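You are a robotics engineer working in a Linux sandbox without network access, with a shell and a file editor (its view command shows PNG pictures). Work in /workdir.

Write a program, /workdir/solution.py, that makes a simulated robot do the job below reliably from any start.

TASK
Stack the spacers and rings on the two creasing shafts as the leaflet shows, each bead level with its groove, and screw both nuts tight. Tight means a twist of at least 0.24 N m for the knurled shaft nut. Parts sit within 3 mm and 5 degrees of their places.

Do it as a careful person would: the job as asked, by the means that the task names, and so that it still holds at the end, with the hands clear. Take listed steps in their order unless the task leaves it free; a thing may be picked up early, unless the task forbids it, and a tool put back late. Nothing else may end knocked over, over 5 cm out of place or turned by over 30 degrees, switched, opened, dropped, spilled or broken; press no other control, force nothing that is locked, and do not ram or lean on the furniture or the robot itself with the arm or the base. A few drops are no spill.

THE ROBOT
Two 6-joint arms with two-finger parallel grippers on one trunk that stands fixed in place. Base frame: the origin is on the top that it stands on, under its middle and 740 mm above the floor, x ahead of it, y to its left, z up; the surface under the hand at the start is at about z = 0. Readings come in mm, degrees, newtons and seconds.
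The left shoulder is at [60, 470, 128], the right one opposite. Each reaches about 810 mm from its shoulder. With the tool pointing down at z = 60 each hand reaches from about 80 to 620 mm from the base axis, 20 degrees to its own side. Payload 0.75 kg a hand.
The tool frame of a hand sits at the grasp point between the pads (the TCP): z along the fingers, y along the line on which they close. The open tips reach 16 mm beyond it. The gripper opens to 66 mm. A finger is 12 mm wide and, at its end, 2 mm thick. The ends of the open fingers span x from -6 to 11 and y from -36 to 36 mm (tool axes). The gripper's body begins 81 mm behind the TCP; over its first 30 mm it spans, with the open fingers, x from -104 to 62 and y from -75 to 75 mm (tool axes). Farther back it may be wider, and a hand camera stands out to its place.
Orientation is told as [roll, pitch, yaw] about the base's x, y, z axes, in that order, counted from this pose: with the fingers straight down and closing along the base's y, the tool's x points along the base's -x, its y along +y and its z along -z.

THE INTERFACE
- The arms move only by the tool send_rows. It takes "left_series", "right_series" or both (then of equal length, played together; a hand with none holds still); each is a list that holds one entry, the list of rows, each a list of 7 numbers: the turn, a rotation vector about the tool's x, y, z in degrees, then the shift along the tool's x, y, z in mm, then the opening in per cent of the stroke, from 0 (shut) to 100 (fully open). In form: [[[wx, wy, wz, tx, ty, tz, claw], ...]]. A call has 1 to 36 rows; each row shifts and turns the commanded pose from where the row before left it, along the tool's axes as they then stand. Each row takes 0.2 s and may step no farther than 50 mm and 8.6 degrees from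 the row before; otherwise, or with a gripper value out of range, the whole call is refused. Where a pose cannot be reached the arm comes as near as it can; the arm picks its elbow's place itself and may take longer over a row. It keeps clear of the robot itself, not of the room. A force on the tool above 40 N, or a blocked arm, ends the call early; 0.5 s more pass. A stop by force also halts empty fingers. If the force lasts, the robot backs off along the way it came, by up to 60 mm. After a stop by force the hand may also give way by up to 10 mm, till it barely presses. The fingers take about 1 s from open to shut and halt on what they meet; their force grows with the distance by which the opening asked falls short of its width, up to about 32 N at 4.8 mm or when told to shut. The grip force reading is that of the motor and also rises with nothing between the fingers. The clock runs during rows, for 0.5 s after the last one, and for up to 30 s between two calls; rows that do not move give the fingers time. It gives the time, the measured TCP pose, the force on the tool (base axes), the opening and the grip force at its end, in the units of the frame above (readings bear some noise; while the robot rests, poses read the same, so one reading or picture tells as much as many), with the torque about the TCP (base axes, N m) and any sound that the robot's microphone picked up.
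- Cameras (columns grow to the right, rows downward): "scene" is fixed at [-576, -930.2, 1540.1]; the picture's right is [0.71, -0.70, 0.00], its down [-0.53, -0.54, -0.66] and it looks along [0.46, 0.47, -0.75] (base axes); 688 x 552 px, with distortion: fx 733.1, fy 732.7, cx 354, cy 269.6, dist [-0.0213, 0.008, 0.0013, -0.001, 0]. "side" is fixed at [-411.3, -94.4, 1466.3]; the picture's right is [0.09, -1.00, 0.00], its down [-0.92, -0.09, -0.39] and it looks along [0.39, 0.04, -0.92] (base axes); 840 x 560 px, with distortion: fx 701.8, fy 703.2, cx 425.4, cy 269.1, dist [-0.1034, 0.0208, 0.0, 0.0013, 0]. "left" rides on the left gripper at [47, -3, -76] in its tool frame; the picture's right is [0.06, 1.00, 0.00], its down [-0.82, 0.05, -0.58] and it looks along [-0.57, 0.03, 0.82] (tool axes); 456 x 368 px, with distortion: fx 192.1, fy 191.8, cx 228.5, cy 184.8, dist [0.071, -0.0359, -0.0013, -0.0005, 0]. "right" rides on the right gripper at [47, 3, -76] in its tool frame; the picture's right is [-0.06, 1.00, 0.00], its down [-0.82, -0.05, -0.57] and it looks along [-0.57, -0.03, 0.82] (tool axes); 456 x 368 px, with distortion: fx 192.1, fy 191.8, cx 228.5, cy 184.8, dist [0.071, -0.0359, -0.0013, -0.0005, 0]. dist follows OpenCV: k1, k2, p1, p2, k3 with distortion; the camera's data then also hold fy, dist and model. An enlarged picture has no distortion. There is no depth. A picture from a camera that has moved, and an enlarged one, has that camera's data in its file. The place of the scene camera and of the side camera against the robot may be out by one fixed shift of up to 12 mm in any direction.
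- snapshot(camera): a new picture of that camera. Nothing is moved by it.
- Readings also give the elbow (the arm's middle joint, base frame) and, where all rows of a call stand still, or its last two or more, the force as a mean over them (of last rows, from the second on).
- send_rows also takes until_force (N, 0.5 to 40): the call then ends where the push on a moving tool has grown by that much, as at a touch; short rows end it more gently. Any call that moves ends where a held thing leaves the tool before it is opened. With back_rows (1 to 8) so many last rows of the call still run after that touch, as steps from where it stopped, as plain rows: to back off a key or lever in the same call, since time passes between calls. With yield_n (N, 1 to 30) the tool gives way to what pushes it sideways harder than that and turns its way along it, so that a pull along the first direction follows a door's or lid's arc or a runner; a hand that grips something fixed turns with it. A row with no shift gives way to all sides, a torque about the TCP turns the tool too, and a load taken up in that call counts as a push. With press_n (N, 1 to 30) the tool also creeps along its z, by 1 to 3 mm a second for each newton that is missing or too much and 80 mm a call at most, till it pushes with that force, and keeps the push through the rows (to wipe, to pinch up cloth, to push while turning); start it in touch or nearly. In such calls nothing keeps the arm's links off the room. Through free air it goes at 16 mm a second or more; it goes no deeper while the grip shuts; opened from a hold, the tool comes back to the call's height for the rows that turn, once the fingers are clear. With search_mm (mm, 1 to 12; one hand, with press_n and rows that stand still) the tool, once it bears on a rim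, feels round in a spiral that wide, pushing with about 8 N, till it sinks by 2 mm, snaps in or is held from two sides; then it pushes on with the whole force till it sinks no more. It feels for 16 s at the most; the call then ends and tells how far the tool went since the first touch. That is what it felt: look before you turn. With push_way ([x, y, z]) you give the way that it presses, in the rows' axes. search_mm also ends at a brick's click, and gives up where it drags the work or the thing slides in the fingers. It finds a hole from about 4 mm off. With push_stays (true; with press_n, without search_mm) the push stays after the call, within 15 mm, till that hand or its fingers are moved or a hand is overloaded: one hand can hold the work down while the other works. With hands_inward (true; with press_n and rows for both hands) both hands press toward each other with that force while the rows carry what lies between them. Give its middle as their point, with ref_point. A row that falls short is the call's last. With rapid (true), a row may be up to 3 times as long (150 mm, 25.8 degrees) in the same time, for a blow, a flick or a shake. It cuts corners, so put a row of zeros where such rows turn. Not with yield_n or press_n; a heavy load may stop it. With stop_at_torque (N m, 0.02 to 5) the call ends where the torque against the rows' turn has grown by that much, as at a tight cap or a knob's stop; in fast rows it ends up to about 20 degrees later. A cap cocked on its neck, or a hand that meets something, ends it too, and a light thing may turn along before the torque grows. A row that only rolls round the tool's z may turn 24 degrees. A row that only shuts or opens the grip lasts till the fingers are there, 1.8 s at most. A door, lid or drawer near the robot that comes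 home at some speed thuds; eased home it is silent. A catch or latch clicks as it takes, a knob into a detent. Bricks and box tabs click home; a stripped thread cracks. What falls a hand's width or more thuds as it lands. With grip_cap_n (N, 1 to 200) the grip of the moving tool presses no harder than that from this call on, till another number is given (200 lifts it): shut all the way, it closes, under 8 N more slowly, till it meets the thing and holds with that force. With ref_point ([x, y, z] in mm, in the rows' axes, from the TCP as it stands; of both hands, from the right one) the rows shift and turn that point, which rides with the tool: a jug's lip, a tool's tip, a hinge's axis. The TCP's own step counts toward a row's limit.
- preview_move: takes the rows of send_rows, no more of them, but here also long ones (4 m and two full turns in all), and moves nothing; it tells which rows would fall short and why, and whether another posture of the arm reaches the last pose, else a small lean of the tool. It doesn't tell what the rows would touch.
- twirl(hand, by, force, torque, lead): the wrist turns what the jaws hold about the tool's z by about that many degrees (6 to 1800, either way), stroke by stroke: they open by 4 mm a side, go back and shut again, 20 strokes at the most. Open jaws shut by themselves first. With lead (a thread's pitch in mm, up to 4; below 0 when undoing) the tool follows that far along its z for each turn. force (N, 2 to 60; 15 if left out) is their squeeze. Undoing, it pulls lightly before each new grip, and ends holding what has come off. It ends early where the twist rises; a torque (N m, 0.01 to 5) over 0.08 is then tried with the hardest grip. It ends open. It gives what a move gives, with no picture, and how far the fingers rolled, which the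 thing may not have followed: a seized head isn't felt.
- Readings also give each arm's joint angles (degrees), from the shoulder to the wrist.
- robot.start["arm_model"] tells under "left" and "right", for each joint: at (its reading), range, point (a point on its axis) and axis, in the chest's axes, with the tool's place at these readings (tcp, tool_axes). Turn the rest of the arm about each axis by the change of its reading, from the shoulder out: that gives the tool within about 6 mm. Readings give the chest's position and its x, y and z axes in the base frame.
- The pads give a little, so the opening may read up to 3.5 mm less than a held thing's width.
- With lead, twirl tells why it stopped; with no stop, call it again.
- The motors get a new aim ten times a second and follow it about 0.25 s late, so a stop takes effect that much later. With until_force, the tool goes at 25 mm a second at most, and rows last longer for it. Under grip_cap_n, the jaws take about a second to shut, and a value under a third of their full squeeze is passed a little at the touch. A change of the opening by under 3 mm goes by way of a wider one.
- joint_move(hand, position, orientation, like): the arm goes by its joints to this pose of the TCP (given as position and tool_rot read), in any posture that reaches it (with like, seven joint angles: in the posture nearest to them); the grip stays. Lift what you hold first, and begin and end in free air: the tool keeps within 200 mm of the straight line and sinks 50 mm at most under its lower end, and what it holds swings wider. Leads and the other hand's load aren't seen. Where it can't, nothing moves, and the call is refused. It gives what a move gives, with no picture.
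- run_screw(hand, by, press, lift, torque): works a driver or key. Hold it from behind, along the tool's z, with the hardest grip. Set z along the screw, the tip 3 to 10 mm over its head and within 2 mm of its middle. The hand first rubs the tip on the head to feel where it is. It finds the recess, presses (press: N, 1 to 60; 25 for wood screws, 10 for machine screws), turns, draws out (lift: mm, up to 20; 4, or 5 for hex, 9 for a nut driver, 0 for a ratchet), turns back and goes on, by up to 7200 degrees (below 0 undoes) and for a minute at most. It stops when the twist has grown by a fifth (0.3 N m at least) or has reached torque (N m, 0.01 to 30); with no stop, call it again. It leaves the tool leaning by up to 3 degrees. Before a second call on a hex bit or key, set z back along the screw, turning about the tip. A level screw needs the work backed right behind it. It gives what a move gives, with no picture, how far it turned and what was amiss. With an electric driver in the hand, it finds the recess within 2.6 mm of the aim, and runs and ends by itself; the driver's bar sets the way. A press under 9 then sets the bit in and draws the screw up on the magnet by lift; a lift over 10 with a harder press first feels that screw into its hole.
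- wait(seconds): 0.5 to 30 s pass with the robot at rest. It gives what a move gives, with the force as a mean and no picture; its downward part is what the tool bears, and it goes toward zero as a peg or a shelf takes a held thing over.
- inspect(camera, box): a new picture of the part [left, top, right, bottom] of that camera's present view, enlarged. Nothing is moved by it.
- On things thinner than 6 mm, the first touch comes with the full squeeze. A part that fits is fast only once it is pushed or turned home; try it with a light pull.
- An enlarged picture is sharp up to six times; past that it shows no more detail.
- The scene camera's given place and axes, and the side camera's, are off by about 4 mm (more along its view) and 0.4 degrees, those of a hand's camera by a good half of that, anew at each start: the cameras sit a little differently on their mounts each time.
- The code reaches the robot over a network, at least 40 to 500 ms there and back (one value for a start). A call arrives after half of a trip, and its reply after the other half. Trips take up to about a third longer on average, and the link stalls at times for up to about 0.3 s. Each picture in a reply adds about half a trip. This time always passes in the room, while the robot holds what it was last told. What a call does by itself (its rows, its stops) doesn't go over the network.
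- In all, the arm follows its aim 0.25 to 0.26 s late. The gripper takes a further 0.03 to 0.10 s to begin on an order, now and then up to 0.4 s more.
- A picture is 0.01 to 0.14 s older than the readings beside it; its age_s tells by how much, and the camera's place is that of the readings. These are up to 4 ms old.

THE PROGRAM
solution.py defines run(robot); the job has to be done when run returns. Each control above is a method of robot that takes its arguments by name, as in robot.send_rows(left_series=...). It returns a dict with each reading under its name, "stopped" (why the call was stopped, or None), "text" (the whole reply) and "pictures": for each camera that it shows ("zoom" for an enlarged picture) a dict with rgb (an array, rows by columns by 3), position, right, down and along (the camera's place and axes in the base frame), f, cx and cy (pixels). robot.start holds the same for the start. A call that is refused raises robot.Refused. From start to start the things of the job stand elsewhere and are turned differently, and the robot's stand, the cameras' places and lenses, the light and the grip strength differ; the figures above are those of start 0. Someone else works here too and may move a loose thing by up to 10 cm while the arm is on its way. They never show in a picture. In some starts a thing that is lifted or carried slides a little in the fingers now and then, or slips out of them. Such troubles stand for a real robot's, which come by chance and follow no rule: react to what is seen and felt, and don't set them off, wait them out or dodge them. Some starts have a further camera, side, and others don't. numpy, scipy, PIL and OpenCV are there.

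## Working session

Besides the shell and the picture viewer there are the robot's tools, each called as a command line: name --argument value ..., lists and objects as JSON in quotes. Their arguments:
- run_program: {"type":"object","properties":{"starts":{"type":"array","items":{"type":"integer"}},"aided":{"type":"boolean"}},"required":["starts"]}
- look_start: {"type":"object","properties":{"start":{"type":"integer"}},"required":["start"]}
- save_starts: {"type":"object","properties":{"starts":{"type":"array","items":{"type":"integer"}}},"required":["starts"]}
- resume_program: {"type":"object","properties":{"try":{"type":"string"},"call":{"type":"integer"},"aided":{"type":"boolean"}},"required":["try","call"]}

Start 0 reads:
time_s: 0.0
left_position: [397.0, 470.2, 285.4]
left_tool_rot: [0.1, 0.7, -0.3]
left_force: [0.2, 0.4, 0.1]
left_ft_torque: [0.01, 0.03, 0.01]
left_gripper_width: 66.0
left_grasp_force: 0.0
left_joint angles: [0.0, -2.9, 0.0, 82.4, -0.1, 101.2, -0.4]
left_elbow: [106.9, 467.6, 431.9]
right_position: [316.5, -465.8, 289.8]
right_tool_rot: [0.1, 0.7, 0.1]
right_force: [-0.5, -0.6, 0.8]
right_ft_torque: [-0.03, -0.01, -0.01]
right_gripper_width: 66.0
right_grasp_force: 0.0
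right_joint angles: [0.9, -17.9, 0.0, 96.8, 0.1, 101.9, 0.7]
right_elbow: [21.9, -470.8, 433.9]
chest position: [0.1, 0.0, 127.9]
chest axes: [[1.0, 0.0, 0.0], [0.0, 1.0, 0.0], [0.0, 0.0, 1.0]]
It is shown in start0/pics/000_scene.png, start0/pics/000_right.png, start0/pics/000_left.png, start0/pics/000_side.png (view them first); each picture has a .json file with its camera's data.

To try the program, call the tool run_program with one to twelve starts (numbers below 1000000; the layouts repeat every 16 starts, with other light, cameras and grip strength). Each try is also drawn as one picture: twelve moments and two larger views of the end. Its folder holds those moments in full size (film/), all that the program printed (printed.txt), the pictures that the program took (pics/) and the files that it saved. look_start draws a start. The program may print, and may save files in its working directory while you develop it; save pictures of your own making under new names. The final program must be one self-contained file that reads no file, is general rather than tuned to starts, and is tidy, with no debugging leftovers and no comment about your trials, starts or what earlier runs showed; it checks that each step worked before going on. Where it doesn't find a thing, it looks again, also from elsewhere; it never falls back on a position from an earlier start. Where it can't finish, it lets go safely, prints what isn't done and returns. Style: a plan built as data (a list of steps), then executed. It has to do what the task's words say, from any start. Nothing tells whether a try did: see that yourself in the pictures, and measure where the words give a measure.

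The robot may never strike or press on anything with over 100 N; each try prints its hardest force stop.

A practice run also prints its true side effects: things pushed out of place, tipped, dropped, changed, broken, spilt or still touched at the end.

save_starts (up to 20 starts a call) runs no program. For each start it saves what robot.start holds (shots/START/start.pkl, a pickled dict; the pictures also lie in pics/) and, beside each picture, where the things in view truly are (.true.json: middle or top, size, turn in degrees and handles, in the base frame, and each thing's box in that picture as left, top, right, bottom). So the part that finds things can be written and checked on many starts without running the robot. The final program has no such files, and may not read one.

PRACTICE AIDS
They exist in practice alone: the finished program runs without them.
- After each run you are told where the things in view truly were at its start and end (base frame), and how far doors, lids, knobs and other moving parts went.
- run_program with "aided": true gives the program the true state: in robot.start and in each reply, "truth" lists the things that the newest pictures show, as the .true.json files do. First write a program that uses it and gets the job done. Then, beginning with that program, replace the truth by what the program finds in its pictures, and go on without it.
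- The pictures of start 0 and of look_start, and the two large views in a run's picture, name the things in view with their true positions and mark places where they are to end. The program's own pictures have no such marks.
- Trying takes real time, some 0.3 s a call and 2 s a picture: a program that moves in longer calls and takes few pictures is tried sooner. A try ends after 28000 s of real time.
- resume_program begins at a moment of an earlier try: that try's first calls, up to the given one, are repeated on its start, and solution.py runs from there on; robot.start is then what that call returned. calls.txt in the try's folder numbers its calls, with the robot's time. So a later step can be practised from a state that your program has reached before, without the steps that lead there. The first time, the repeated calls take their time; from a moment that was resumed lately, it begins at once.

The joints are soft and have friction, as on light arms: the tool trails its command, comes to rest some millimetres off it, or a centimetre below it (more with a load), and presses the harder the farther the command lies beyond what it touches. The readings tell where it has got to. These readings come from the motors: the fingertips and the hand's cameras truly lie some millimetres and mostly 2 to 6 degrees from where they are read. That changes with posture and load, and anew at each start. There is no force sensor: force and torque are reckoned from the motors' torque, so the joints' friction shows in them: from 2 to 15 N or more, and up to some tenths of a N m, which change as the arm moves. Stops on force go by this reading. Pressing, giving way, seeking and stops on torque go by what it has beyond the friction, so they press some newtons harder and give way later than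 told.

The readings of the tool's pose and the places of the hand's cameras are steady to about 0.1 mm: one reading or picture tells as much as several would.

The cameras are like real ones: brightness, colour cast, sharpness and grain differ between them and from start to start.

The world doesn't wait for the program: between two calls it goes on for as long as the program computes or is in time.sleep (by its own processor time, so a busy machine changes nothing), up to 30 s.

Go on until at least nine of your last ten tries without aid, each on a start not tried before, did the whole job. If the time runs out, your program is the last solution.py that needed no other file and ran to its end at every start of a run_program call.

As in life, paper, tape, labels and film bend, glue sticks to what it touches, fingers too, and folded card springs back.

```bash
cd /workdir; ls -laR . | head -50; nproc; free -g; python3 -c "import numpy, scipy, cv2, PIL; print(numpy.__version__, scipy.__version__, cv2.__version__, PIL.__version__)"; python3 --version
```

```text
.:
total 16
drwxr-xr-x  4 agent agent 4096 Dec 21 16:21 .
drwxr-xr-x 22 root  root  4096 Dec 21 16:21 ..
drwxr-xr-x  2 agent agent 4096 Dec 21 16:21 pics
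drwxr-xr-x  3 agent agent 4096 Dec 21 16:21 start0

./pics:
total 8
drwxr-xr-x 2 agent agent 4096 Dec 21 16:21 .
drwxr-xr-x 4 agent agent 4096 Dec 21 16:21 ..

./start0:
total 12
drwxr-xr-x 3 agent agent 4096 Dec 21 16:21 .
drwxr-xr-x 4 agent agent 4096 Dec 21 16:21 ..
drwxr-xr-x 2 agent agent 4096 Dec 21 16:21 pics

./start0/pics:
total 1420
drwxr-xr-x 2 agent agent   4096 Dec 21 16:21 .
drwxr-xr-x 3 agent agent   4096 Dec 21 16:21 ..
-rw-r--r-- 1 agent agent    272 Jan  1  1970 000_left.json
-rw-r--r-- 1 agent agent 175266 Jan  1  1970 000_left.png
-rw-r--r-- 1 agent agent    276 Jan  1  1970 000_right.json
-rw-r--r-- 1 agent agent 195702 Jan  1  1970 000_right.png
-rw-r--r-- 1 agent agent    275 Jan  1  1970 000_scene.json
-rw-r--r-- 1 agent agent 495966 Jan  1  1970 000_scene.png
-rw-r--r-- 1 agent agent    272 Jan  1  1970 000_side.json
-rw-r--r-- 1 agent agent 556450 Jan  1  1970 000_side.png
2
               total        used        free      shared  buff/cache   available
Mem:               3           0           3           0           0           3
Swap:              0           0           0
2.3.5 1.16.1 4.12.0 12.3.0
Python 3.13.15
```

View /workdir/start0/pics/000_scene.png

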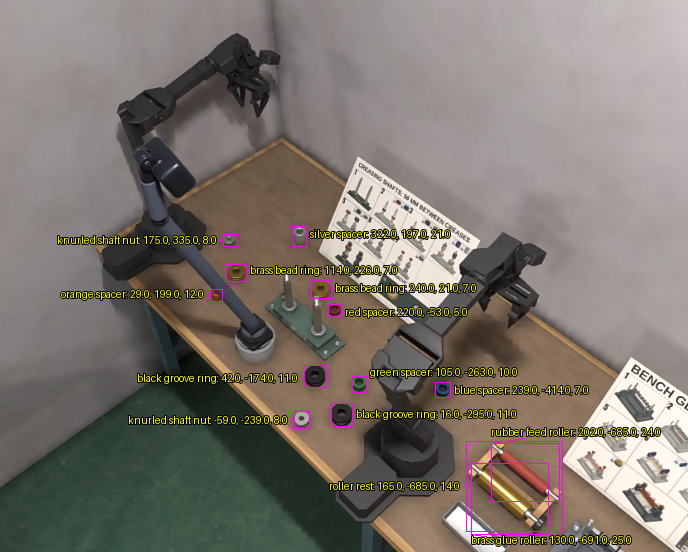

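View /workdir/start0/pics/000_side.png

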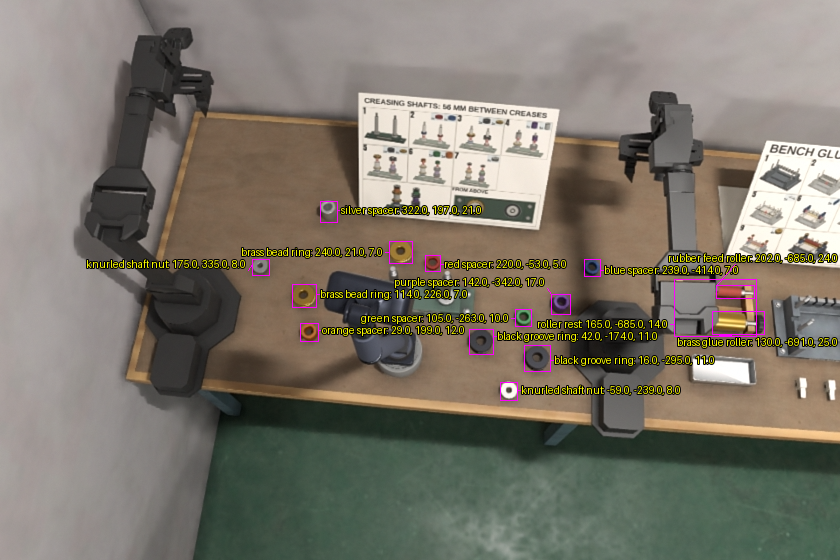

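View /workdir/start0/pics/000_left.png

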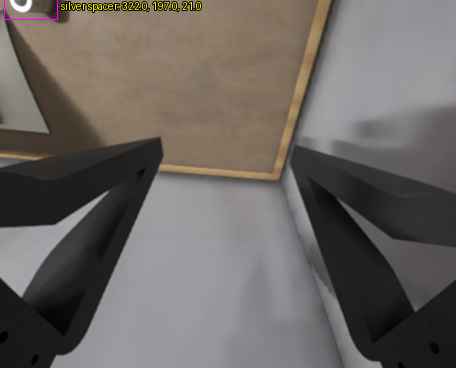

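View /workdir/start0/pics/000_right.png

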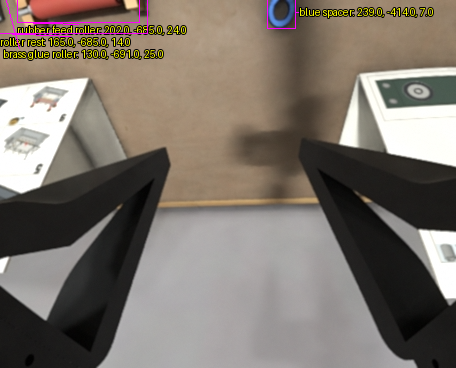

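save_starts --starts '[0,1,2,3,4,5,6,7,8,9,10,11,12,13,14,15]'

```text
shots/0: start.pkl, pics/000_scene.true.json, pics/000_right.true.json, pics/000_left.true.json, pics/000_side.true.json
shots/1: start.pkl, pics/000_scene.true.json, pics/000_right.true.json, pics/000_left.true.json, pics/000_side.true.json
shots/2: start.pkl, pics/000_scene.true.json, pics/000_right.true.json, pics/000_left.true.json, pics/000_side.true.json
shots/3: start.pkl, pics/000_scene.true.json, pics/000_right.true.json, pics/000_left.true.json, pics/000_side.true.json
shots/4: start.pkl, pics/000_scene.true.json, pics/000_right.true.json, pics/000_left.true.json, pics/000_side.true.json
shots/5: start.pkl, pics/000_scene.true.json, pics/000_right.true.json, pics/000_left.true.json, pics/000_side.true.json
shots/6: start.pkl, pics/000_scene.true.json, pics/000_right.true.json, pics/000_left.true.json, pics/000_side.true.json
shots/7: start.pkl, pics/000_scene.true.json, pics/000_right.true.json, pics/000_left.true.json, pics/000_side.true.json
shots/8: start.pkl, pics/000_scene.true.json, pics/000_right.true.json, pics/000_left.true.json, pics/000_side.true.json
shots/9: start.pkl, pics/000_scene.true.json, pics/000_right.true.json, pics/000_left.true.json, pics/000_side.true.json
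shots/10: start.pkl, pics/000_scene.true.json, pics/000_right.true.json, pics/000_left.true.json, pics/000_side.true.json
shots/11: start.pkl, pics/000_scene.true.json, pics/000_right.true.json, pics/000_left.true.json, pics/000_side.true.json
shots/12: start.pkl, pics/000_scene.true.json, pics/000_right.true.json, pics/000_left.true.json, pics/000_side.true.json
shots/13: start.pkl, pics/000_scene.true.json, pics/000_right.true.json, pics/000_left.true.json, pics/000_side.true.json
shots/14: start.pkl, pics/000_scene.true.json, pics/000_right.true.json, pics/000_left.true.json, pics/000_side.true.json
shots/15: start.pkl, pics/000_scene.true.json, pics/000_right.true.json, pics/000_left.true.json, pics/000_side.true.json
```

```bash
cd /workdir; cat start0/pics/*.json; ls -R shots | head -40
```

```text
{"position": [350.1, 468.3, 362.6], "right": [-0.0546, 0.9985, 0.0025], "down": [0.8238, 0.0437, 0.5651], "along": [0.5642, 0.0329, -0.825], "f": 192.1, "cx": 228.5, "cy": 184.8, "fy": 191.8, "dist": [0.071, -0.0359, -0.0013, -0.0005, 0], "model": "radial", "age_s": 0.03}{"position": [271.3, -462.9, 366.2], "right": [0.0575, 0.9983, 0.0003], "down": [0.8245, -0.0477, 0.5638], "along": [0.5629, -0.0321, -0.8259], "f": 192.1, "cx": 228.5, "cy": 184.8, "fy": 191.8, "dist": [0.071, -0.0359, -0.0013, -0.0005, 0], "model": "radial", "age_s": 0.048}{"position": [-576.0, -930.2, 1540.1], "right": [0.7146, -0.6996, 0.0], "down": [-0.5281, -0.5394, -0.6559], "along": [0.4588, 0.4687, -0.7548], "f": 733.1, "cx": 354.0, "cy": 269.6, "fy": 732.7, "dist": [-0.0213, 0.008, 0.0013, -0.001, 0], "model": "radial", "age_s": 0.067}{"position": [-411.3, -94.4, 1466.3], "right": [0.0941, -0.9956, 0.0], "down": [-0.9178, -0.0868, -0.3873], "along": [0.3856, 0.0365, -0.9219], "f": 701.8, "cx":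 425.4, "cy": 269.1, "fy": 703.2, "dist": [-0.1034, 0.0208, 0.0, 0.0013, 0], "model": "radial", "age_s": 0.055}shots:
0
1
10
11
12
13
14
15
2
3
4
5
6
7
8
9

shots/0:
pics
start.pkl

shots/0/pics:
000_left.json
000_left.png
000_left.true.json
000_right.json
000_right.png
000_right.true.json
000_scene.json
000_scene.png
000_scene.true.json
000_side.json
000_side.png
000_side.true.json

shots/1:
pics
start.pkl
```

```bash
cd /workdir; python3 -c "
import pickle, json, pprint
d=pickle.load(open('shots/0/start.pkl','rb'))
for k,v in d.items():
    if k=='pictures':
        for c,p in v.items(): print(c,{a:(b.shape if a=='rgb' else b) for a,b in p.items()})
    else: print(k, ':', v if k!='arm_model' else json.dumps(v))
"; cat shots/0/pics/000_side.true.json; echo; cat shots/0/pics/000_scene.true.json
```

```text
stopped : None
text : time_s: 0.0
left_position: [397.0, 470.2, 285.4]
left_tool_rot: [0.1, 0.7, -0.3]
left_force: [0.2, 0.4, 0.1]
left_ft_torque: [0.01, 0.03, 0.01]
left_gripper_width: 66.0
left_grasp_force: 0.0
left_joint angles: [0.0, -2.9, 0.0, 82.4, -0.1, 101.2, -0.4]
left_elbow: [106.9, 467.6, 431.9]
right_position: [316.5, -465.8, 289.8]
right_tool_rot: [0.1, 0.7, 0.1]
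right_force: [-0.5, -0.6, 0.8]
right_ft_torque: [-0.03, -0.01, -0.01]
right_gripper_width: 66.0
right_grasp_force: 0.0
right_joint angles: [0.9, -17.9, 0.0, 96.8, 0.1, 101.9, 0.7]
right_elbow: [21.9, -470.8, 433.9]
chest position: [0.1, 0.0, 127.9]
chest axes: [[1.0, 0.0, 0.0], [0.0, 1.0, 0.0], [0.0, 0.0, 1.0]]
time_s : 0.0
left_position : [397.0, 470.2, 285.4]
left_tool_rot : [0.1, 0.7, -0.3]
left_force : [0.2, 0.4, 0.1]
left_ft_torque : [0.01, 0.03, 0.01]
left_gripper_width : 66.0
left_grasp_force : 0.0
left_joint angles : [0.0, -2.9, 0.0, 82.4, -0.1, 101.2, -0.4]
left_elbow : [106.9, 467.6, 431.9]
right_position : [316.5, -465.8, 289.8]
right_tool_rot : [0.1, 0.7, 0.1]
right_force : [-0.5, -0.6, 0.8]
right_ft_torque : [-0.03, -0.01, -0.01]
right_gripper_width : 66.0
right_grasp_force : 0.0
right_joint angles : [0.9, -17.9, 0.0, 96.8, 0.1, 101.9, 0.7]
right_elbow : [21.9, -470.8, 433.9]
chest position : [0.1, 0.0, 127.9]
chest axes : [[1.0, 0.0, 0.0], [0.0, 1.0, 0.0], [0.0, 0.0, 1.0]]
scene {'position': array([-576. , -930.2, 1540.1]), 'right': array([ 0.7146, -0.6996,  0.    ]), 'down': array([-0.5281, -0.5394, -0.6559]), 'along': array([ 0.4588,  0.4687, -0.7548]), 'f': 733.1, 'cx': 354.0, 'cy': 269.6, 'fy': 732.7, 'dist': array([-0.0213,  0.008 ,  0.0013, -0.001 ,  0.    ]), 'model': 'radial', 'age_s': 0.067, 'rgb': (552, 688, 3)}
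right {'position': array([ 271.3, -462.9,  366.2]), 'right': array([5.750e-02, 9.983e-01, 3.000e-04]), 'down': array([ 0.8245, -0.0477,  0.5638]), 'along': array([ 0.5629, -0.0321, -0.8259]), 'f': 192.1, 'cx': 228.5, 'cy': 184.8, 'fy': 191.8, 'dist': array([ 0.071 , -0.0359, -0.0013, -0.0005,  0.    ]), 'model': 'radial', 'age_s': 0.048, 'rgb': (368, 456, 3)}
left {'position': array([350.1, 468.3, 362.6]), 'right': array([-0.0546,  0.9985,  0.0025]), 'down': array([0.8238, 0.0437, 0.5651]), 'along': array([ 0.5642,  0.0329, -0.825 ]), 'f': 192.1, 'cx': 228.5, 'cy': 184.8, 'fy': 191.8, 'dist': array([ 0.071 , -0.0359, -0.0013, -0.0005,  0.    ]), 'model': 'radial', 'age_s': 0.03, 'rgb': (368, 456, 3)}
side {'position': array([-411.3,  -94.4, 1466.3]), 'right': array([ 0.0941, -0.9956,  0.    ]), 'down': array([-0.9178, -0.0868, -0.3873]), 'along': array([ 0.3856,  0.0365, -0.9219]), 'f': 701.8, 'cx': 425.4, 'cy': 269.1, 'fy': 703.2, 'dist': array([-0.1034,  0.0208,  0.    ,  0.0013,  0.    ]), 'model': 'radial', 'age_s': 0.055, 'rgb': (560, 840, 3)}
arm_model : {"left": {"at": [0.05, -2.87, 0.0, 82.4, -0.13, 101.2, -0.35], "range": [[-175.0, 175.0], [-104.0, 70.0], [0.0, 0.0], [2.0, 178.0], [-175.0, 175.0], [-105.0, 126.0], [-175.0, 175.0]], "point": [[60.0, 470.0, -48.0], [60.0, 470.0, 0.0], [60.0, 470.0, 0.0], [104.4, 470.0, 302.6], [301.1, 469.8, 339.0], [399.4, 469.7, 357.2], [398.1, 469.9, 252.5]], "axis": [[0.0, 0.0, -1.0], [0.0009, 1.0, 0.0], [0.0, 0.0, 0.0], [0.0009, 1.0, 0.0], [-0.9833, 0.0009, -0.1818], [0.0004, 1.0, 0.0023], [0.0127, -0.0023, 0.9999]], "slides": [false, false, false, false, false, false, false], "tcp": [397.0, 470.2, 157.5], "tool_axes": [[-0.9999, 0.0058, 0.0119], [0.0058, 1.0, 0.0022], [-0.0119, 0.0023, -0.9999]]}, "right": {"at": [0.85, -17.85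, 0.0, 96.78, 0.1, 101.86, 0.72], "range": [[-175.0, 175.0], [-104.0, 70.0], [0.0, 0.0], [2.0, 178.0], [-175.0, 175.0], [-105.0, 126.0], [-175.0, 175.0]], "point": [[60.0, -470.0, -48.0], [60.0, -470.0, 0.0], [60.0, -470.0, 0.0], [24.7, -470.5, 303.8], [221.0, -467.6, 342.2], [319.1, -466.2, 361.4], [317.7, -466.0, 256.7]], "axis": [[0.0, 0.0, 1.0], [-0.0149, 0.9999, 0.0], [0.0, 0.0, 0.0], [-0.0149, 0.9999, 0.0], [0.9813, 0.0146, 0.1919], [-0.0152, 0.9999, 0.0017], [-0.0139, 0.0015, -0.9999]], "slides": [false, false, false, false, false, false, false], "tcp": [316.4, -465.9, 161.7], "tool_axes": [[-0.9999, -0.0018, 0.0131], [-0.0018, 1.0, 0.0015], [-0.0131, 0.0015, -0.9999]]}}
{"time_s": 0.0, "things": [{"name": "blue spacer", "centre": [239.0, -414.0, 7.0], "size": [34.0, 34.0, 14.0], "yaw": -42.0, "tilt": 0, "foot_top_z": [0.0, 14.0], "box": [584, 259, 600, 276]}, {"name": "brass bead ring", "centre": [114.0, 226.0, 7.0], "size": [53.0, 53.0, 14.0], "yaw": -54.0, "tilt": 0, "foot_top_z": [0.0, 14.0], "box": [292, 284, 316, 307]}, {"name": "silver spacer", "centre": [322.0, 197.0, 21.0], "size": [34.0, 34.0, 42.0], "yaw": 168.0, "tilt": 0, "foot_top_z": [0.0, 42.0], "box": [320, 201, 337, 222]}, {"name": "brass bead ring", "centre": [240.0, 21.0, 7.0], "size": [53.0, 53.0, 14.0], "yaw": -63.0, "tilt": 0, "foot_top_z": [0.0, 14.0], "box": [389, 241, 412, 263]}, {"name": "orange spacer", "centre": [29.0, 199.0, 12.0], "size": [34.0, 34.0, 24.0], "yaw": -139.0, "tilt": 0, "foot_top_z": [0.0, 24.0], "box": [300, 323, 318, 341]}, {"name": "red spacer", "centre": [220.0, -53.0, 5.0], "size": [34.0, 34.0, 10.0], "yaw": -33.0, "tilt": 0, "foot_top_z": [0.0, 10.0], "box": [425, 255, 440, 271]}, {"name": "black groove ring", "centre": [42.0, -174.0, 11.0], "size": [50.0, 50.0, 22.0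], "yaw": -138.0, "tilt": 0, "foot_top_z": [0.0, 22.0], "box": [469, 329, 493, 354]}, {"name": "purple spacer", "centre": [142.0, -342.0, 17.0], "size": [34.0, 34.0, 34.0], "yaw": 64.0, "tilt": 0, "foot_top_z": [0.0, 34.0], "box": [551, 294, 570, 314]}, {"name": "black groove ring", "centre": [16.0, -295.0, 11.0], "size": [50.0, 50.0, 22.0], "yaw": -41.0, "tilt": 0, "foot_top_z": [0.0, 22.0], "box": [524, 345, 550, 371]}, {"name": "green spacer", "centre": [105.0, -263.0, 10.0], "size": [34.0, 34.0, 20.0], "yaw": -148.0, "tilt": 0, "foot_top_z": [0.0, 20.0], "box": [515, 309, 531, 326]}, {"name": "knurled shaft nut", "centre": [175.0, 335.0, 8.0], "size": [36.0, 36.0, 15.0], "yaw": 127.0, "tilt": 0, "foot_top_z": [0.0, 15.0], "box": [252, 259, 269, 275]}, {"name": "knurled shaft nut", "centre": [-59.0, -239.0, 8.0], "size": [36.0, 36.0, 15.0], "yaw": -94.0, "tilt": 0, "foot_top_z": [0.0, 15.0], "box": [500, 382, 517, 400]}, {"name": "rubber feed roller", "centre": [202.0, -685.0, 24.0], "size": [24.0, 24.0, 180.0], "yaw": 180.0, "tilt": 90, "foot_top_z": [10.0, 38.0], "box": [716, 285, 754, 298]}, {"name": "roller rest", "centre": [165.0, -685.0, 14.0], "size": [172.0, 108.0, 28.0], "yaw": -90.0, "tilt": 0, "foot_top_z": [0.0, 28.0], "box": [674, 279, 756, 336]}, {"name": "brass glue roller", "centre": [130.0, -691.0, 25.0], "size": [42.0, 42.0, 191.0], "yaw": 180.0, "tilt": 90, "foot_top_z": [0.0, 50.0], "box": [712, 311, 764, 334]}]}
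{"time_s": 0.0, "things": [{"name": "blue spacer", "centre": [239.0, -414.0, 7.0], "size": [34.0, 34.0, 14.0], "yaw": -42.0, "tilt": 0, "foot_top_z": [0.0, 14.0], "box": [435, 382, 450, 397]}, {"name": "brass bead ring", "centre": [114.0, 226.0, 7.0], "size": [53.0, 53.0, 14.0], "yaw": -54.0, "tilt": 0, "foot_top_z": [0.0, 14.0], "box": [226, 264, 246, 281]}, {"name": "silver spacer", "centre": [322.0, 197.0, 21.0], "size": [34.0, 34.0, 42.0], "yaw": 168.0, "tilt": 0, "foot_top_z": [0.0, 42.0], "box": [293, 226, 306, 246]}, {"name": "brass bead ring", "centre": [240.0, 21.0, 7.0], "size": [53.0, 53.0, 14.0], "yaw": -63.0, "tilt": 0, "foot_top_z": [0.0, 14.0], "box": [311, 280, 331, 298]}, {"name": "orange spacer", "centre": [29.0, 199.0, 12.0], "size": [34.0, 34.0, 24.0], "yaw": -139.0, "tilt": 0, "foot_top_z": [0.0, 24.0], "box": [210, 289, 222, 301]}, {"name": "red spacer", "centre": [220.0, -53.0, 5.0], "size": [34.0, 34.0, 10.0], "yaw": -33.0, "tilt": 0, "foot_top_z": [0.0, 10.0], "box": [328, 304, 341, 316]}, {"name": "black groove ring", "centre": [42.0, -174.0, 11.0], "size": [50.0, 50.0, 22.0], "yaw": -138.0, "tilt": 0, "foot_top_z": [0.0, 22.0], "box": [304, 365, 326, 387]}, {"name": "purple spacer", "centre": [142.0, -342.0, 17.0], "size": [34.0, 34.0, 34.0], "yaw": 64.0, "tilt": 0, "foot_top_z": [0.0, 34.0]}, {"name": "black groove ring", "centre": [16.0, -295.0, 11.0], "size": [50.0, 50.0, 22.0], "yaw": -41.0, "tilt": 0, "foot_top_z": [0.0, 22.0], "box": [331, 403, 352, 426]}, {"name": "green spacer", "centre": [105.0, -263.0, 10.0], "size": [34.0, 34.0, 20.0], "yaw": -148.0, "tilt": 0, "foot_top_z": [0.0, 20.0], "box": [352, 376, 366, 392]}, {"name": "knurled shaft nut", "centre": [175.0, 335.0, 8.0], "size": [36.0, 36.0, 15.0], "yaw": 127.0, "tilt": 0, "foot_top_z":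 [0.0, 15.0], "box": [223, 234, 236, 246]}, {"name": "knurled shaft nut", "centre": [-59.0, -239.0, 8.0], "size": [36.0, 36.0, 15.0], "yaw": -94.0, "tilt": 0, "foot_top_z": [0.0, 15.0], "box": [294, 411, 309, 428]}, {"name": "rubber feed roller", "centre": [202.0, -685.0, 24.0], "size": [24.0, 24.0, 180.0], "yaw": 180.0, "tilt": 90, "foot_top_z": [10.0, 38.0], "box": [491, 443, 559, 501]}, {"name": "roller rest", "centre": [165.0, -685.0, 14.0], "size": [172.0, 108.0, 28.0], "yaw": -90.0, "tilt": 0, "foot_top_z": [0.0, 28.0], "box": [466, 441, 562, 531]}, {"name": "brass glue roller", "centre": [130.0, -691.0, 25.0], "size": [42.0, 42.0, 191.0], "yaw": 180.0, "tilt": 90, "foot_top_z": [0.0, 50.0], "box": [471, 463, 548, 534]}]}
```

```bash
cd /workdir; python3 -c "
import pickle, json, glob
for s in range(16):
    d=pickle.load(open(f'shots/{s}/start.pkl','rb'))
    print('==',s, list(d['pictures'].keys()), d['left_position'], d['right_position'], d['chest position'], d['left_tool_rot'])
    for c,p in d['pictures'].items(): print('   ',c,p['position'],p['along'],p['f'],p['rgb'].shape,p.get('dist'))
    T={}
    for f in glob.glob(f'shots/{s}/pics/*.true.json'):
        for t in json.load(open(f))['things']:
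            T[(t['name'],tuple(t['centre']))]=t
    for k in sorted(T): print('      ',k,T[k]['size'],T[k]['tilt'])
" > /tmp/o.txt; head -150 /tmp/o.txt
```

```text
== 0 ['scene', 'right', 'left', 'side'] [397.0, 470.2, 285.4] [316.5, -465.8, 289.8] [0.1, 0.0, 127.9] [0.1, 0.7, -0.3]
    scene [-576.  -930.2 1540.1] [ 0.4588  0.4687 -0.7548] 733.1 (552, 688, 3) [-0.0213  0.008   0.0013 -0.001   0.    ]
    right [ 271.3 -462.9  366.2] [ 0.5629 -0.0321 -0.8259] 192.1 (368, 456, 3) [ 0.071  -0.0359 -0.0013 -0.0005  0.    ]
    left [350.1 468.3 362.6] [ 0.5642  0.0329 -0.825 ] 192.1 (368, 456, 3) [ 0.071  -0.0359 -0.0013 -0.0005  0.    ]
    side [-411.3  -94.4 1466.3] [ 0.3856  0.0365 -0.9219] 701.8 (560, 840, 3) [-0.1034  0.0208  0.      0.0013  0.    ]
       ('black groove ring', (16.0, -295.0, 11.0)) [50.0, 50.0, 22.0] 0
       ('black groove ring', (42.0, -174.0, 11.0)) [50.0, 50.0, 22.0] 0
       ('blue spacer', (239.0, -414.0, 7.0)) [34.0, 34.0, 14.0] 0
       ('brass bead ring', (114.0, 226.0, 7.0)) [53.0, 53.0, 14.0] 0
       ('brass bead ring', (240.0, 21.0, 7.0)) [53.0, 53.0, 14.0] 0
       ('brass glue roller', (130.0, -691.0, 25.0)) [42.0, 42.0, 191.0] 90
       ('green spacer', (105.0, -263.0, 10.0)) [34.0, 34.0, 20.0] 0
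       ('knurled shaft nut', (-59.0, -239.0, 8.0)) [36.0, 36.0, 15.0] 0
       ('knurled shaft nut', (175.0, 335.0, 8.0)) [36.0, 36.0, 15.0] 0
       ('orange spacer', (29.0, 199.0, 12.0)) [34.0, 34.0, 24.0] 0
       ('purple spacer', (142.0, -342.0, 17.0)) [34.0, 34.0, 34.0] 0
       ('red spacer', (220.0, -53.0, 5.0)) [34.0, 34.0, 10.0] 0
       ('roller rest', (165.0, -685.0, 14.0)) [172.0, 108.0, 28.0] 0
       ('rubber feed roller', (202.0, -685.0, 24.0)) [24.0, 24.0, 180.0] 90
       ('silver spacer', (322.0, 197.0, 21.0)) [34.0, 34.0, 42.0] 0
== 1 ['scene', 'right', 'left', 'side'] [299.2, 188.9, 288.8] [396.4, -469.6, 283.3] [-0.1, -0.1, 128.0] [0.6, 0.5, -0.2]
    scene [-391.6 -713.7 1256.5] [ 0.3836  0.4636 -0.7987] 712.7 (552, 688, 3) [-0.0213  0.008   0.0013 -0.001   0.    ]
    right [ 351.3 -466.7  360. ] [ 0.5605 -0.0373 -0.8273] 192.1 (368, 456, 3) [ 0.071  -0.0359 -0.0013 -0.0005  0.    ]
    left [252.5 186.1 365.6] [ 0.5667  0.0407 -0.8229] 192.1 (368, 456, 3) [ 0.071  -0.0359 -0.0013 -0.0005  0.    ]
    side [-211.5   26.5 1167.8] [ 0.2976 -0.0393 -0.9539] 592.7 (560, 840, 3) [-0.1034  0.0208  0.      0.0013  0.    ]
       ('black groove ring', (132.0, -228.0, 11.0)) [50.0, 50.0, 22.0] 0
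       ('black groove ring', (243.0, -228.0, 11.0)) [50.0, 50.0, 22.0] 0
       ('blue spacer', (296.0, 156.0, 7.0)) [34.0, 34.0, 14.0] 0
       ('brass bead ring', (40.0, 297.0, 7.0)) [53.0, 53.0, 14.0] 0
       ('brass bead ring', (237.0, 429.0, 7.0)) [53.0, 53.0, 14.0] 0
       ('brass glue roller', (180.0, -641.0, 25.0)) [42.0, 42.0, 191.0] 90
       ('green spacer', (100.0, -92.0, 10.0)) [34.0, 34.0, 20.0] 0
       ('knurled shaft nut', (-24.0, -261.0, 8.0)) [36.0, 36.0, 15.0] 0
       ('knurled shaft nut', (304.0, 235.0, 8.0)) [36.0, 36.0, 15.0] 0
       ('leaflet', (467.0, 73.0, 133.0)) [420.0, 193.0, 265.0] 0
       ('orange spacer', (104.0, 162.0, 12.0)) [34.0, 34.0, 24.0] 0
       ('purple spacer', (259.0, -130.0, 17.0)) [34.0, 34.0, 34.0] 0
       ('red spacer', (280.0, -4.0, 5.0)) [34.0, 34.0, 10.0] 0
       ('roller rest', (215.0, -635.0, 14.0)) [172.0, 108.0, 28.0] 0
       ('rubber feed roller', (252.0, -635.0, 24.0)) [24.0, 24.0, 180.0] 90
       ('silver spacer', (15.0, 86.0, 21.0)) [34.0, 34.0, 42.0] 0
== 2 ['scene', 'right', 'left', 'side'] [300.5, 469.7, 325.1] [300.6, -469.9, 324.9] [-0.0, 0.0, 127.9] [0.2, 0.6, 0.1]
    scene [-374.3 -604.4  844.9] [ 0.5482  0.5249 -0.6511] 566.0 (552, 688, 3) [-0.0213  0.008   0.0013 -0.001   0.    ]
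    right [ 254.2 -466.5  401.3] [ 0.564  -0.0381 -0.8249] 192.1 (368, 456, 3) [ 0.071  -0.0359 -0.0013 -0.0005  0.    ]
    left [254.5 466.  402. ] [ 0.5654  0.0364 -0.824 ] 192.1 (368, 456, 3) [ 0.071  -0.0359 -0.0013 -0.0005  0.    ]
    side [-119.   201.8 1154.8] [ 0.2025 -0.2406 -0.9493] 468.3 (560, 840, 3) [-0.1034  0.0208  0.      0.0013  0.    ]
       ('black groove ring', (-1.0, -219.0, 11.0)) [50.0, 50.0, 22.0] 0
       ('black groove ring', (167.0, -292.0, 11.0)) [50.0, 50.0, 22.0] 0
       ('blue spacer', (219.0, -185.0, 7.0)) [34.0, 34.0, 14.0] 0
       ('brass bead ring', (136.0, 224.0, 7.0)) [53.0, 53.0, 14.0] 0
       ('brass bead ring', (165.0, 352.0, 7.0)) [53.0, 53.0, 14.0] 0
       ('brass glue roller', (180.0, -641.0, 25.0)) [42.0, 42.0, 191.0] 90
       ('glue trough', (70.0, -645.0, 14.0)) [137.0, 56.0, 28.0] 0
       ('green spacer', (134.0, -168.0, 10.0)) [34.0, 34.0, 20.0] 0
       ('knurled shaft nut', (29.0, 102.0, 8.0)) [36.0, 36.0, 15.0] 0
       ('knurled shaft nut', (30.0, -90.0, 8.0)) [36.0, 36.0, 15.0] 0
       ('orange spacer', (260.0, 213.0, 12.0)) [34.0, 34.0, 24.0] 0
       ('purple spacer', (299.0, -18.0, 17.0)) [34.0, 34.0, 34.0] 0
       ('red spacer', (280.0, 76.0, 5.0)) [34.0, 34.0, 10.0] 0
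       ('roller rest', (215.0, -635.0, 14.0)) [172.0, 108.0, 28.0] 0
       ('rubber feed roller', (252.0, -635.0, 24.0)) [24.0, 24.0, 180.0] 90
       ('silver spacer', (61.0, 321.0, 21.0)) [34.0, 34.0, 42.0] 0
== 3 ['scene', 'right', 'left', 'side'] [300.8, 470.8, 325.3] [300.5, -469.9, 324.7] [0.1, 0.1, 127.8] [0.0, 0.6, 0.0]
    scene [-285.7 -532.9  903. ] [ 0.474   0.5281 -0.7045] 667.9 (552, 688, 3) [-0.0213  0.008   0.0013 -0.001   0.    ]
    right [ 254.1 -466.9  401.1] [ 0.5632 -0.0385 -0.8254] 192.1 (368, 456, 3) [ 0.071  -0.0359 -0.0013 -0.0005  0.    ]
    left [255.  467.3 402.3] [ 0.5645  0.0334 -0.8248] 192.1 (368, 456, 3) [ 0.071  -0.0359 -0.0013 -0.0005  0.    ]
    side [-171.1   39.8 1128.6] [ 3.018e-01 -9.000e-04 -9.534e-01] 568.8 (560, 840, 3) [-0.1034  0.0208  0.      0.0013  0.    ]
       ('black groove ring', (273.0, -181.0, 11.0)) [50.0, 50.0, 22.0] 0
       ('black groove ring', (365.0, -297.0, 11.0)) [50.0, 50.0, 22.0] 0
       ('blue spacer', (93.0, -106.0, 7.0)) [34.0, 34.0, 14.0] 0
       ('brass bead ring', (75.0, 84.0, 7.0)) [53.0, 53.0, 14.0] 0
       ('brass bead ring', (282.0, 118.0, 7.0)) [53.0, 53.0, 14.0] 0
       ('brass glue roller', (180.0, -641.0, 25.0)) [42.0, 42.0, 191.0] 90
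       ('glue trough', (70.0, -645.0, 14.0)) [137.0, 56.0, 28.0] 0
       ('green spacer', (238.0, -252.0, 10.0)) [34.0, 34.0, 20.0] 0
       ('knurled shaft nut', (33.0, -167.0, 8.0)) [36.0, 36.0, 15.0] 0
       ('knurled shaft nut', (100.0, 227.0, 8.0)) [36.0, 36.0, 15.0] 0
       ('orange spacer', (282.0, 21.0, 12.0)) [34.0, 34.0, 24.0] 0
       ('purple spacer', (157.0, -150.0, 17.0)) [34.0, 34.0, 34.0] 0
       ('red spacer', (305.0, 256.0, 5.0)) [34.0, 34.0, 10.0] 0
       ('roller rest', (215.0, -635.0, 14.0)) [172.0, 108.0, 28.0] 0
       ('rubber feed roller', (252.0, -635.0, 24.0)) [24.0, 24.0, 180.0] 90
       ('silver spacer', (235.0, 250.0, 21.0)) [34.0, 34.0, 42.0] 0
== 4 ['scene', 'right', 'left', 'side'] [275.7, 84.1, 309.3] [397.3, -471.2, 302.6] [-0.3, 0.1, 127.9] [0.8, 0.6, -0.3]
    scene [-396.8 -531.6  797. ] [ 0.6077  0.4683 -0.6414] 733.1 (552, 688, 3) [-0.0213  0.008   0.0013 -0.001   0.    ]
    right [ 350.7 -467.7  379.3] [ 0.5625 -0.0374 -0.8259] 192.1 (368, 456, 3) [ 0.071  -0.0359 -0.0013 -0.0005  0.    ]
    left [228.   79.6 385.7] [ 0.5668  0.0409 -0.8228] 192.1 (368, 456, 3) [ 0.071  -0.0359 -0.0013 -0.0005  0.    ]
    side [-126.7   -1.6 1129. ] [ 0.3397 -0.0469 -0.9393] 701.8 (560, 840, 3) [-0.1034  0.0208  0.      0.0013  0.    ]
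       ('black groove ring', (268.0, 25.0, 11.0)) [50.0, 50.0, 22.0] 0
       ('black groove ring', (375.0, -270.0, 11.0)) [50.0, 50.0, 22.0] 0
       ('blue spacer', (184.0, -189.0, 7.0)) [34.0, 34.0, 14.0] 0
       ('brass bead ring', (263.0, 150.0, 7.0)) [53.0, 53.0, 14.0] 0
       ('brass bead ring', (292.0, 306.0, 7.0)) [53.0, 53.0, 14.0] 0
       ('brass glue roller', (180.0, -641.0, 25.0)) [42.0, 42.0, 191.0] 90
       ('green spacer', (168.0, -336.0, 10.0)) [34.0, 34.0, 20.0] 0
       ('knurled shaft nut', (98.0, -184.0, 8.0)) [36.0, 36.0, 15.0] 0
       ('knurled shaft nut', (275.0, 413.0, 8.0)) [36.0, 36.0, 15.0] 0
       ('leaflet', (435.0, 8.0, 133.0)) [420.0, 193.0, 265.0] 0
       ('orange spacer', (266.0, -41.0, 12.0)) [34.0, 34.0, 24.0] 0
       ('purple spacer', (269.0, -150.0, 17.0)) [34.0, 34.0, 34.0] 0
       ('red spacer', (175.0, 185.0, 5.0)) [34.0, 34.0, 10.0] 0
       ('roller rest', (215.0, -635.0, 14.0)) [172.0, 108.0, 28.0] 0
       ('rubber feed roller', (252.0, -635.0, 24.0)) [24.0, 24.0, 180.0] 90
       ('silver spacer', (25.0, 129.0, 21.0)) [34.0, 34.0, 42.0] 0
== 5 ['scene', 'right', 'left', 'side'] [300.4, 469.9, 324.7] [300.5, -469.9, 324.9] [-0.1, 0.1, 128.1] [0.1, 0.7, 0.1]
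    scene [-434.5  476.2  856.7] [ 0.5732 -0.4645 -0.6751] 665.3 (552, 688, 3) [-0.0213  0.008   0.0013 -0.001   0.    ]
    right [ 254.6 -466.5  401.5] [ 0.5661 -0.035  -0.8236] 192.1 (368, 456, 3) [ 0.071  -0.0359 -0.0013 -0.0005  0.    ]
    left [253.2 466.5 402. ] [ 0.5648  0.0355 -0.8245] 192.1 (368, 456, 3) [ 0.071  -0.0359 -0.0013 -0.0005  0.    ]
    side [-320.7   75.6 1455.9] [ 0.326  -0.031  -0.9449] 701.8 (560, 840, 3) [-0.1034  0.0208  0.      0.0013  0.    ]
       ('black groove ring', (126.0, -162.0, 11.0)) [50.0, 50.0, 22.0] 0
       ('black groove ring', (275.0, -313.0, 11.0)) [50.0, 50.0, 22.0] 0
       ('blue spacer', (360.0, -148.0, 7.0)) [34.0, 34.0, 14.0] 0
       ('brass bead ring', (68.0, 92.0, 7.0)) [53.0, 53.0, 14.0] 0
       ('brass bead ring', (106.0, 308.0, 7.0)) [53.0, 53.0, 14.0] 0
       ('brass glue roller', (180.0, -641.0, 25.0)) [42.0, 42.0, 191.0] 90
       ('glue trough', (70.0, -645.0, 14.0)) [137.0, 56.0, 28.0] 0
       ('green spacer', (274.0, -152.0, 10.0)) [34.0, 34.0, 20.0] 0
       ('knurled shaft nut', (103.0, -317.0, 8.0)) [36.0, 36.0, 15.0] 0
       ('knurled shaft nut', (218.0, 241.0, 8.0)) [36.0, 36.0, 15.0] 0
       ('orange spacer', (211.0, 388.0, 12.0)) [34.0, 34.0, 24.0] 0
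       ('purple spacer', (-16.0, -98.0, 17.0)) [34.0, 34.0, 34.0] 0
       ('red spacer', (296.0, 77.0, 5.0)) [34.0, 34.0, 10.0] 0
       ('roller rest', (215.0, -635.0, 14.0)) [172.0, 108.0, 28.0] 0
       ('rubber feed roller', (252.0, -635.0, 24.0)) [24.0, 24.0, 180.0] 90
       ('silver spacer', (300.0, -35.0, 21.0)) [34.0, 34.0, 42.0] 0
== 6 ['scene', 'right', 'left', 'side'] [300.8, 469.8, 325.2] [300.7, -469.8, 324.8] [-0.0, -0.1, 128.0] [0.1, 0.7, -0.2]
    scene [-282.9 -550.4  913.8] [ 0.3837  0.5455 -0.7451] 548.4 (552, 688, 3) [-0.0213  0.008   0.0013 -0.001   0.    ]
    right [ 254.1 -467.3  401.3] [ 0.5647 -0.032  -0.8248] 192.1 (368, 456, 3) [ 0.071  -0.0359 -0.0013 -0.0005  0.    ]
    left [255.3 466.4 402.2] [ 0.5641  0.0353 -0.825 ] 192.1 (368, 456, 3) [ 0.071  -0.0359 -0.0013 -0.0005  0.    ]
    side [-125.3  269.6 1117.3] [ 0.184  -0.2693 -0.9453] 528.0 (560, 840, 3) [-0.1034  0.0208  0.      0.0013  0.    ]
       ('black groove ring', (150.0, -208.0, 11.0)) [50.0, 50.0, 22.0] 0
       ('black groove ring', (385.0, -249.0, 11.0)) [50.0, 50.0, 22.0] 0
       ('blue spacer', (60.0, -332.0, 7.0)) [34.0, 34.0, 14.0] 0
       ('brass bead ring', (44.0, 263.0, 7.0)) [53.0, 53.0, 14.0] 0
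       ('brass bead ring', (74.0, 151.0, 7.0)) [53.0, 53.0, 14.0] 0
       ('brass glue roller', (180.0, -641.0, 25.0)) [42.0, 42.0, 191.0] 90
       ('glue trough', (70.0, -645.0, 14.0)) [137.0, 56.0, 28.0] 0
       ('green spacer', (16.0, -261.0, 10.0)) [34.0, 34.0, 20.0] 0
       ('knurled shaft nut', (0.0, 154.0, 8.0)) [36.0, 36.0, 15.0] 0
       ('knurled shaft nut', (72.0, -161.0, 8.0)) [36.0, 36.0, 15.0] 0
       ('orange spacer', (263.0, 169.0, 12.0)) [34.0, 34.0, 24.0] 0
       ('purple spacer', (307.0, -102.0, 17.0)) [34.0, 34.0, 34.0] 0
       ('red spacer', (205.0, 254.0, 5.0)) [34.0, 34.0, 10.0] 0
       ('roller rest', (215.0, -635.0, 14.0)) [172.0, 108.0, 28.0] 0
       ('rubber feed roller', (252.0, -635.0, 24.0)) [24.0, 24.0, 180.0] 90
       ('silver spacer', (297.0, -22.0, 21.0)) [34.0, 34.0, 42.0] 0
== 7 ['scene', 'right', 'left', 'side'] [282.5, 58.1, 287.2] [396.8, -470.3, 283.6] [0.1, -0.0, 128.0] [0.9, 0.4, -0.3]
    scene [ -590.5 -1362.1  1102.4] [ 0.458   0.7217 -0.519 ] 733.1 (552, 688, 3) [-0.0213  0.008   0.0013 -0.001   0.    ]
    right [ 351.2 -468.6  360. ] [ 0.5625 -0.0324 -0.8262] 192.1 (368, 456, 3) [ 0.071  -0.0359 -0.0013 -0.0005  0.    ]
    left [236.8  55.2 364.2] [ 0.5676  0.043  -0.8222] 192.1 (368, 456, 3) [ 0.071  -0.0359 -0.0013 -0.0005  0.    ]
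```

```bash
cd /workdir; mkdir -p dev; python3 -c "
import pickle, cv2, numpy as np
for cam in ['scene','side']:
  for g in range(4):
    ims=[]
    for s in range(g*4,g*4+4):
        d=pickle.load(open(f'shots/{s}/start.pkl','rb'))
        im=d['pictures'][cam]['rgb'][:,:,::-1].copy()
        c=np.zeros((620,860,3),np.uint8); h,w=im.shape[:2]; c[:min(h,620),:min(w,860)]=im[:620,:860]
        cv2.putText(c,str(s),(10,30),0,1,(0,255,255),2)
        ims.append(c)
    cv2.imwrite(f'dev/m_{cam}{g}.png',np.vstack([np.hstack(ims[:2]),np.hstack(ims[2:])]))
"
```

```text
(no output)
```

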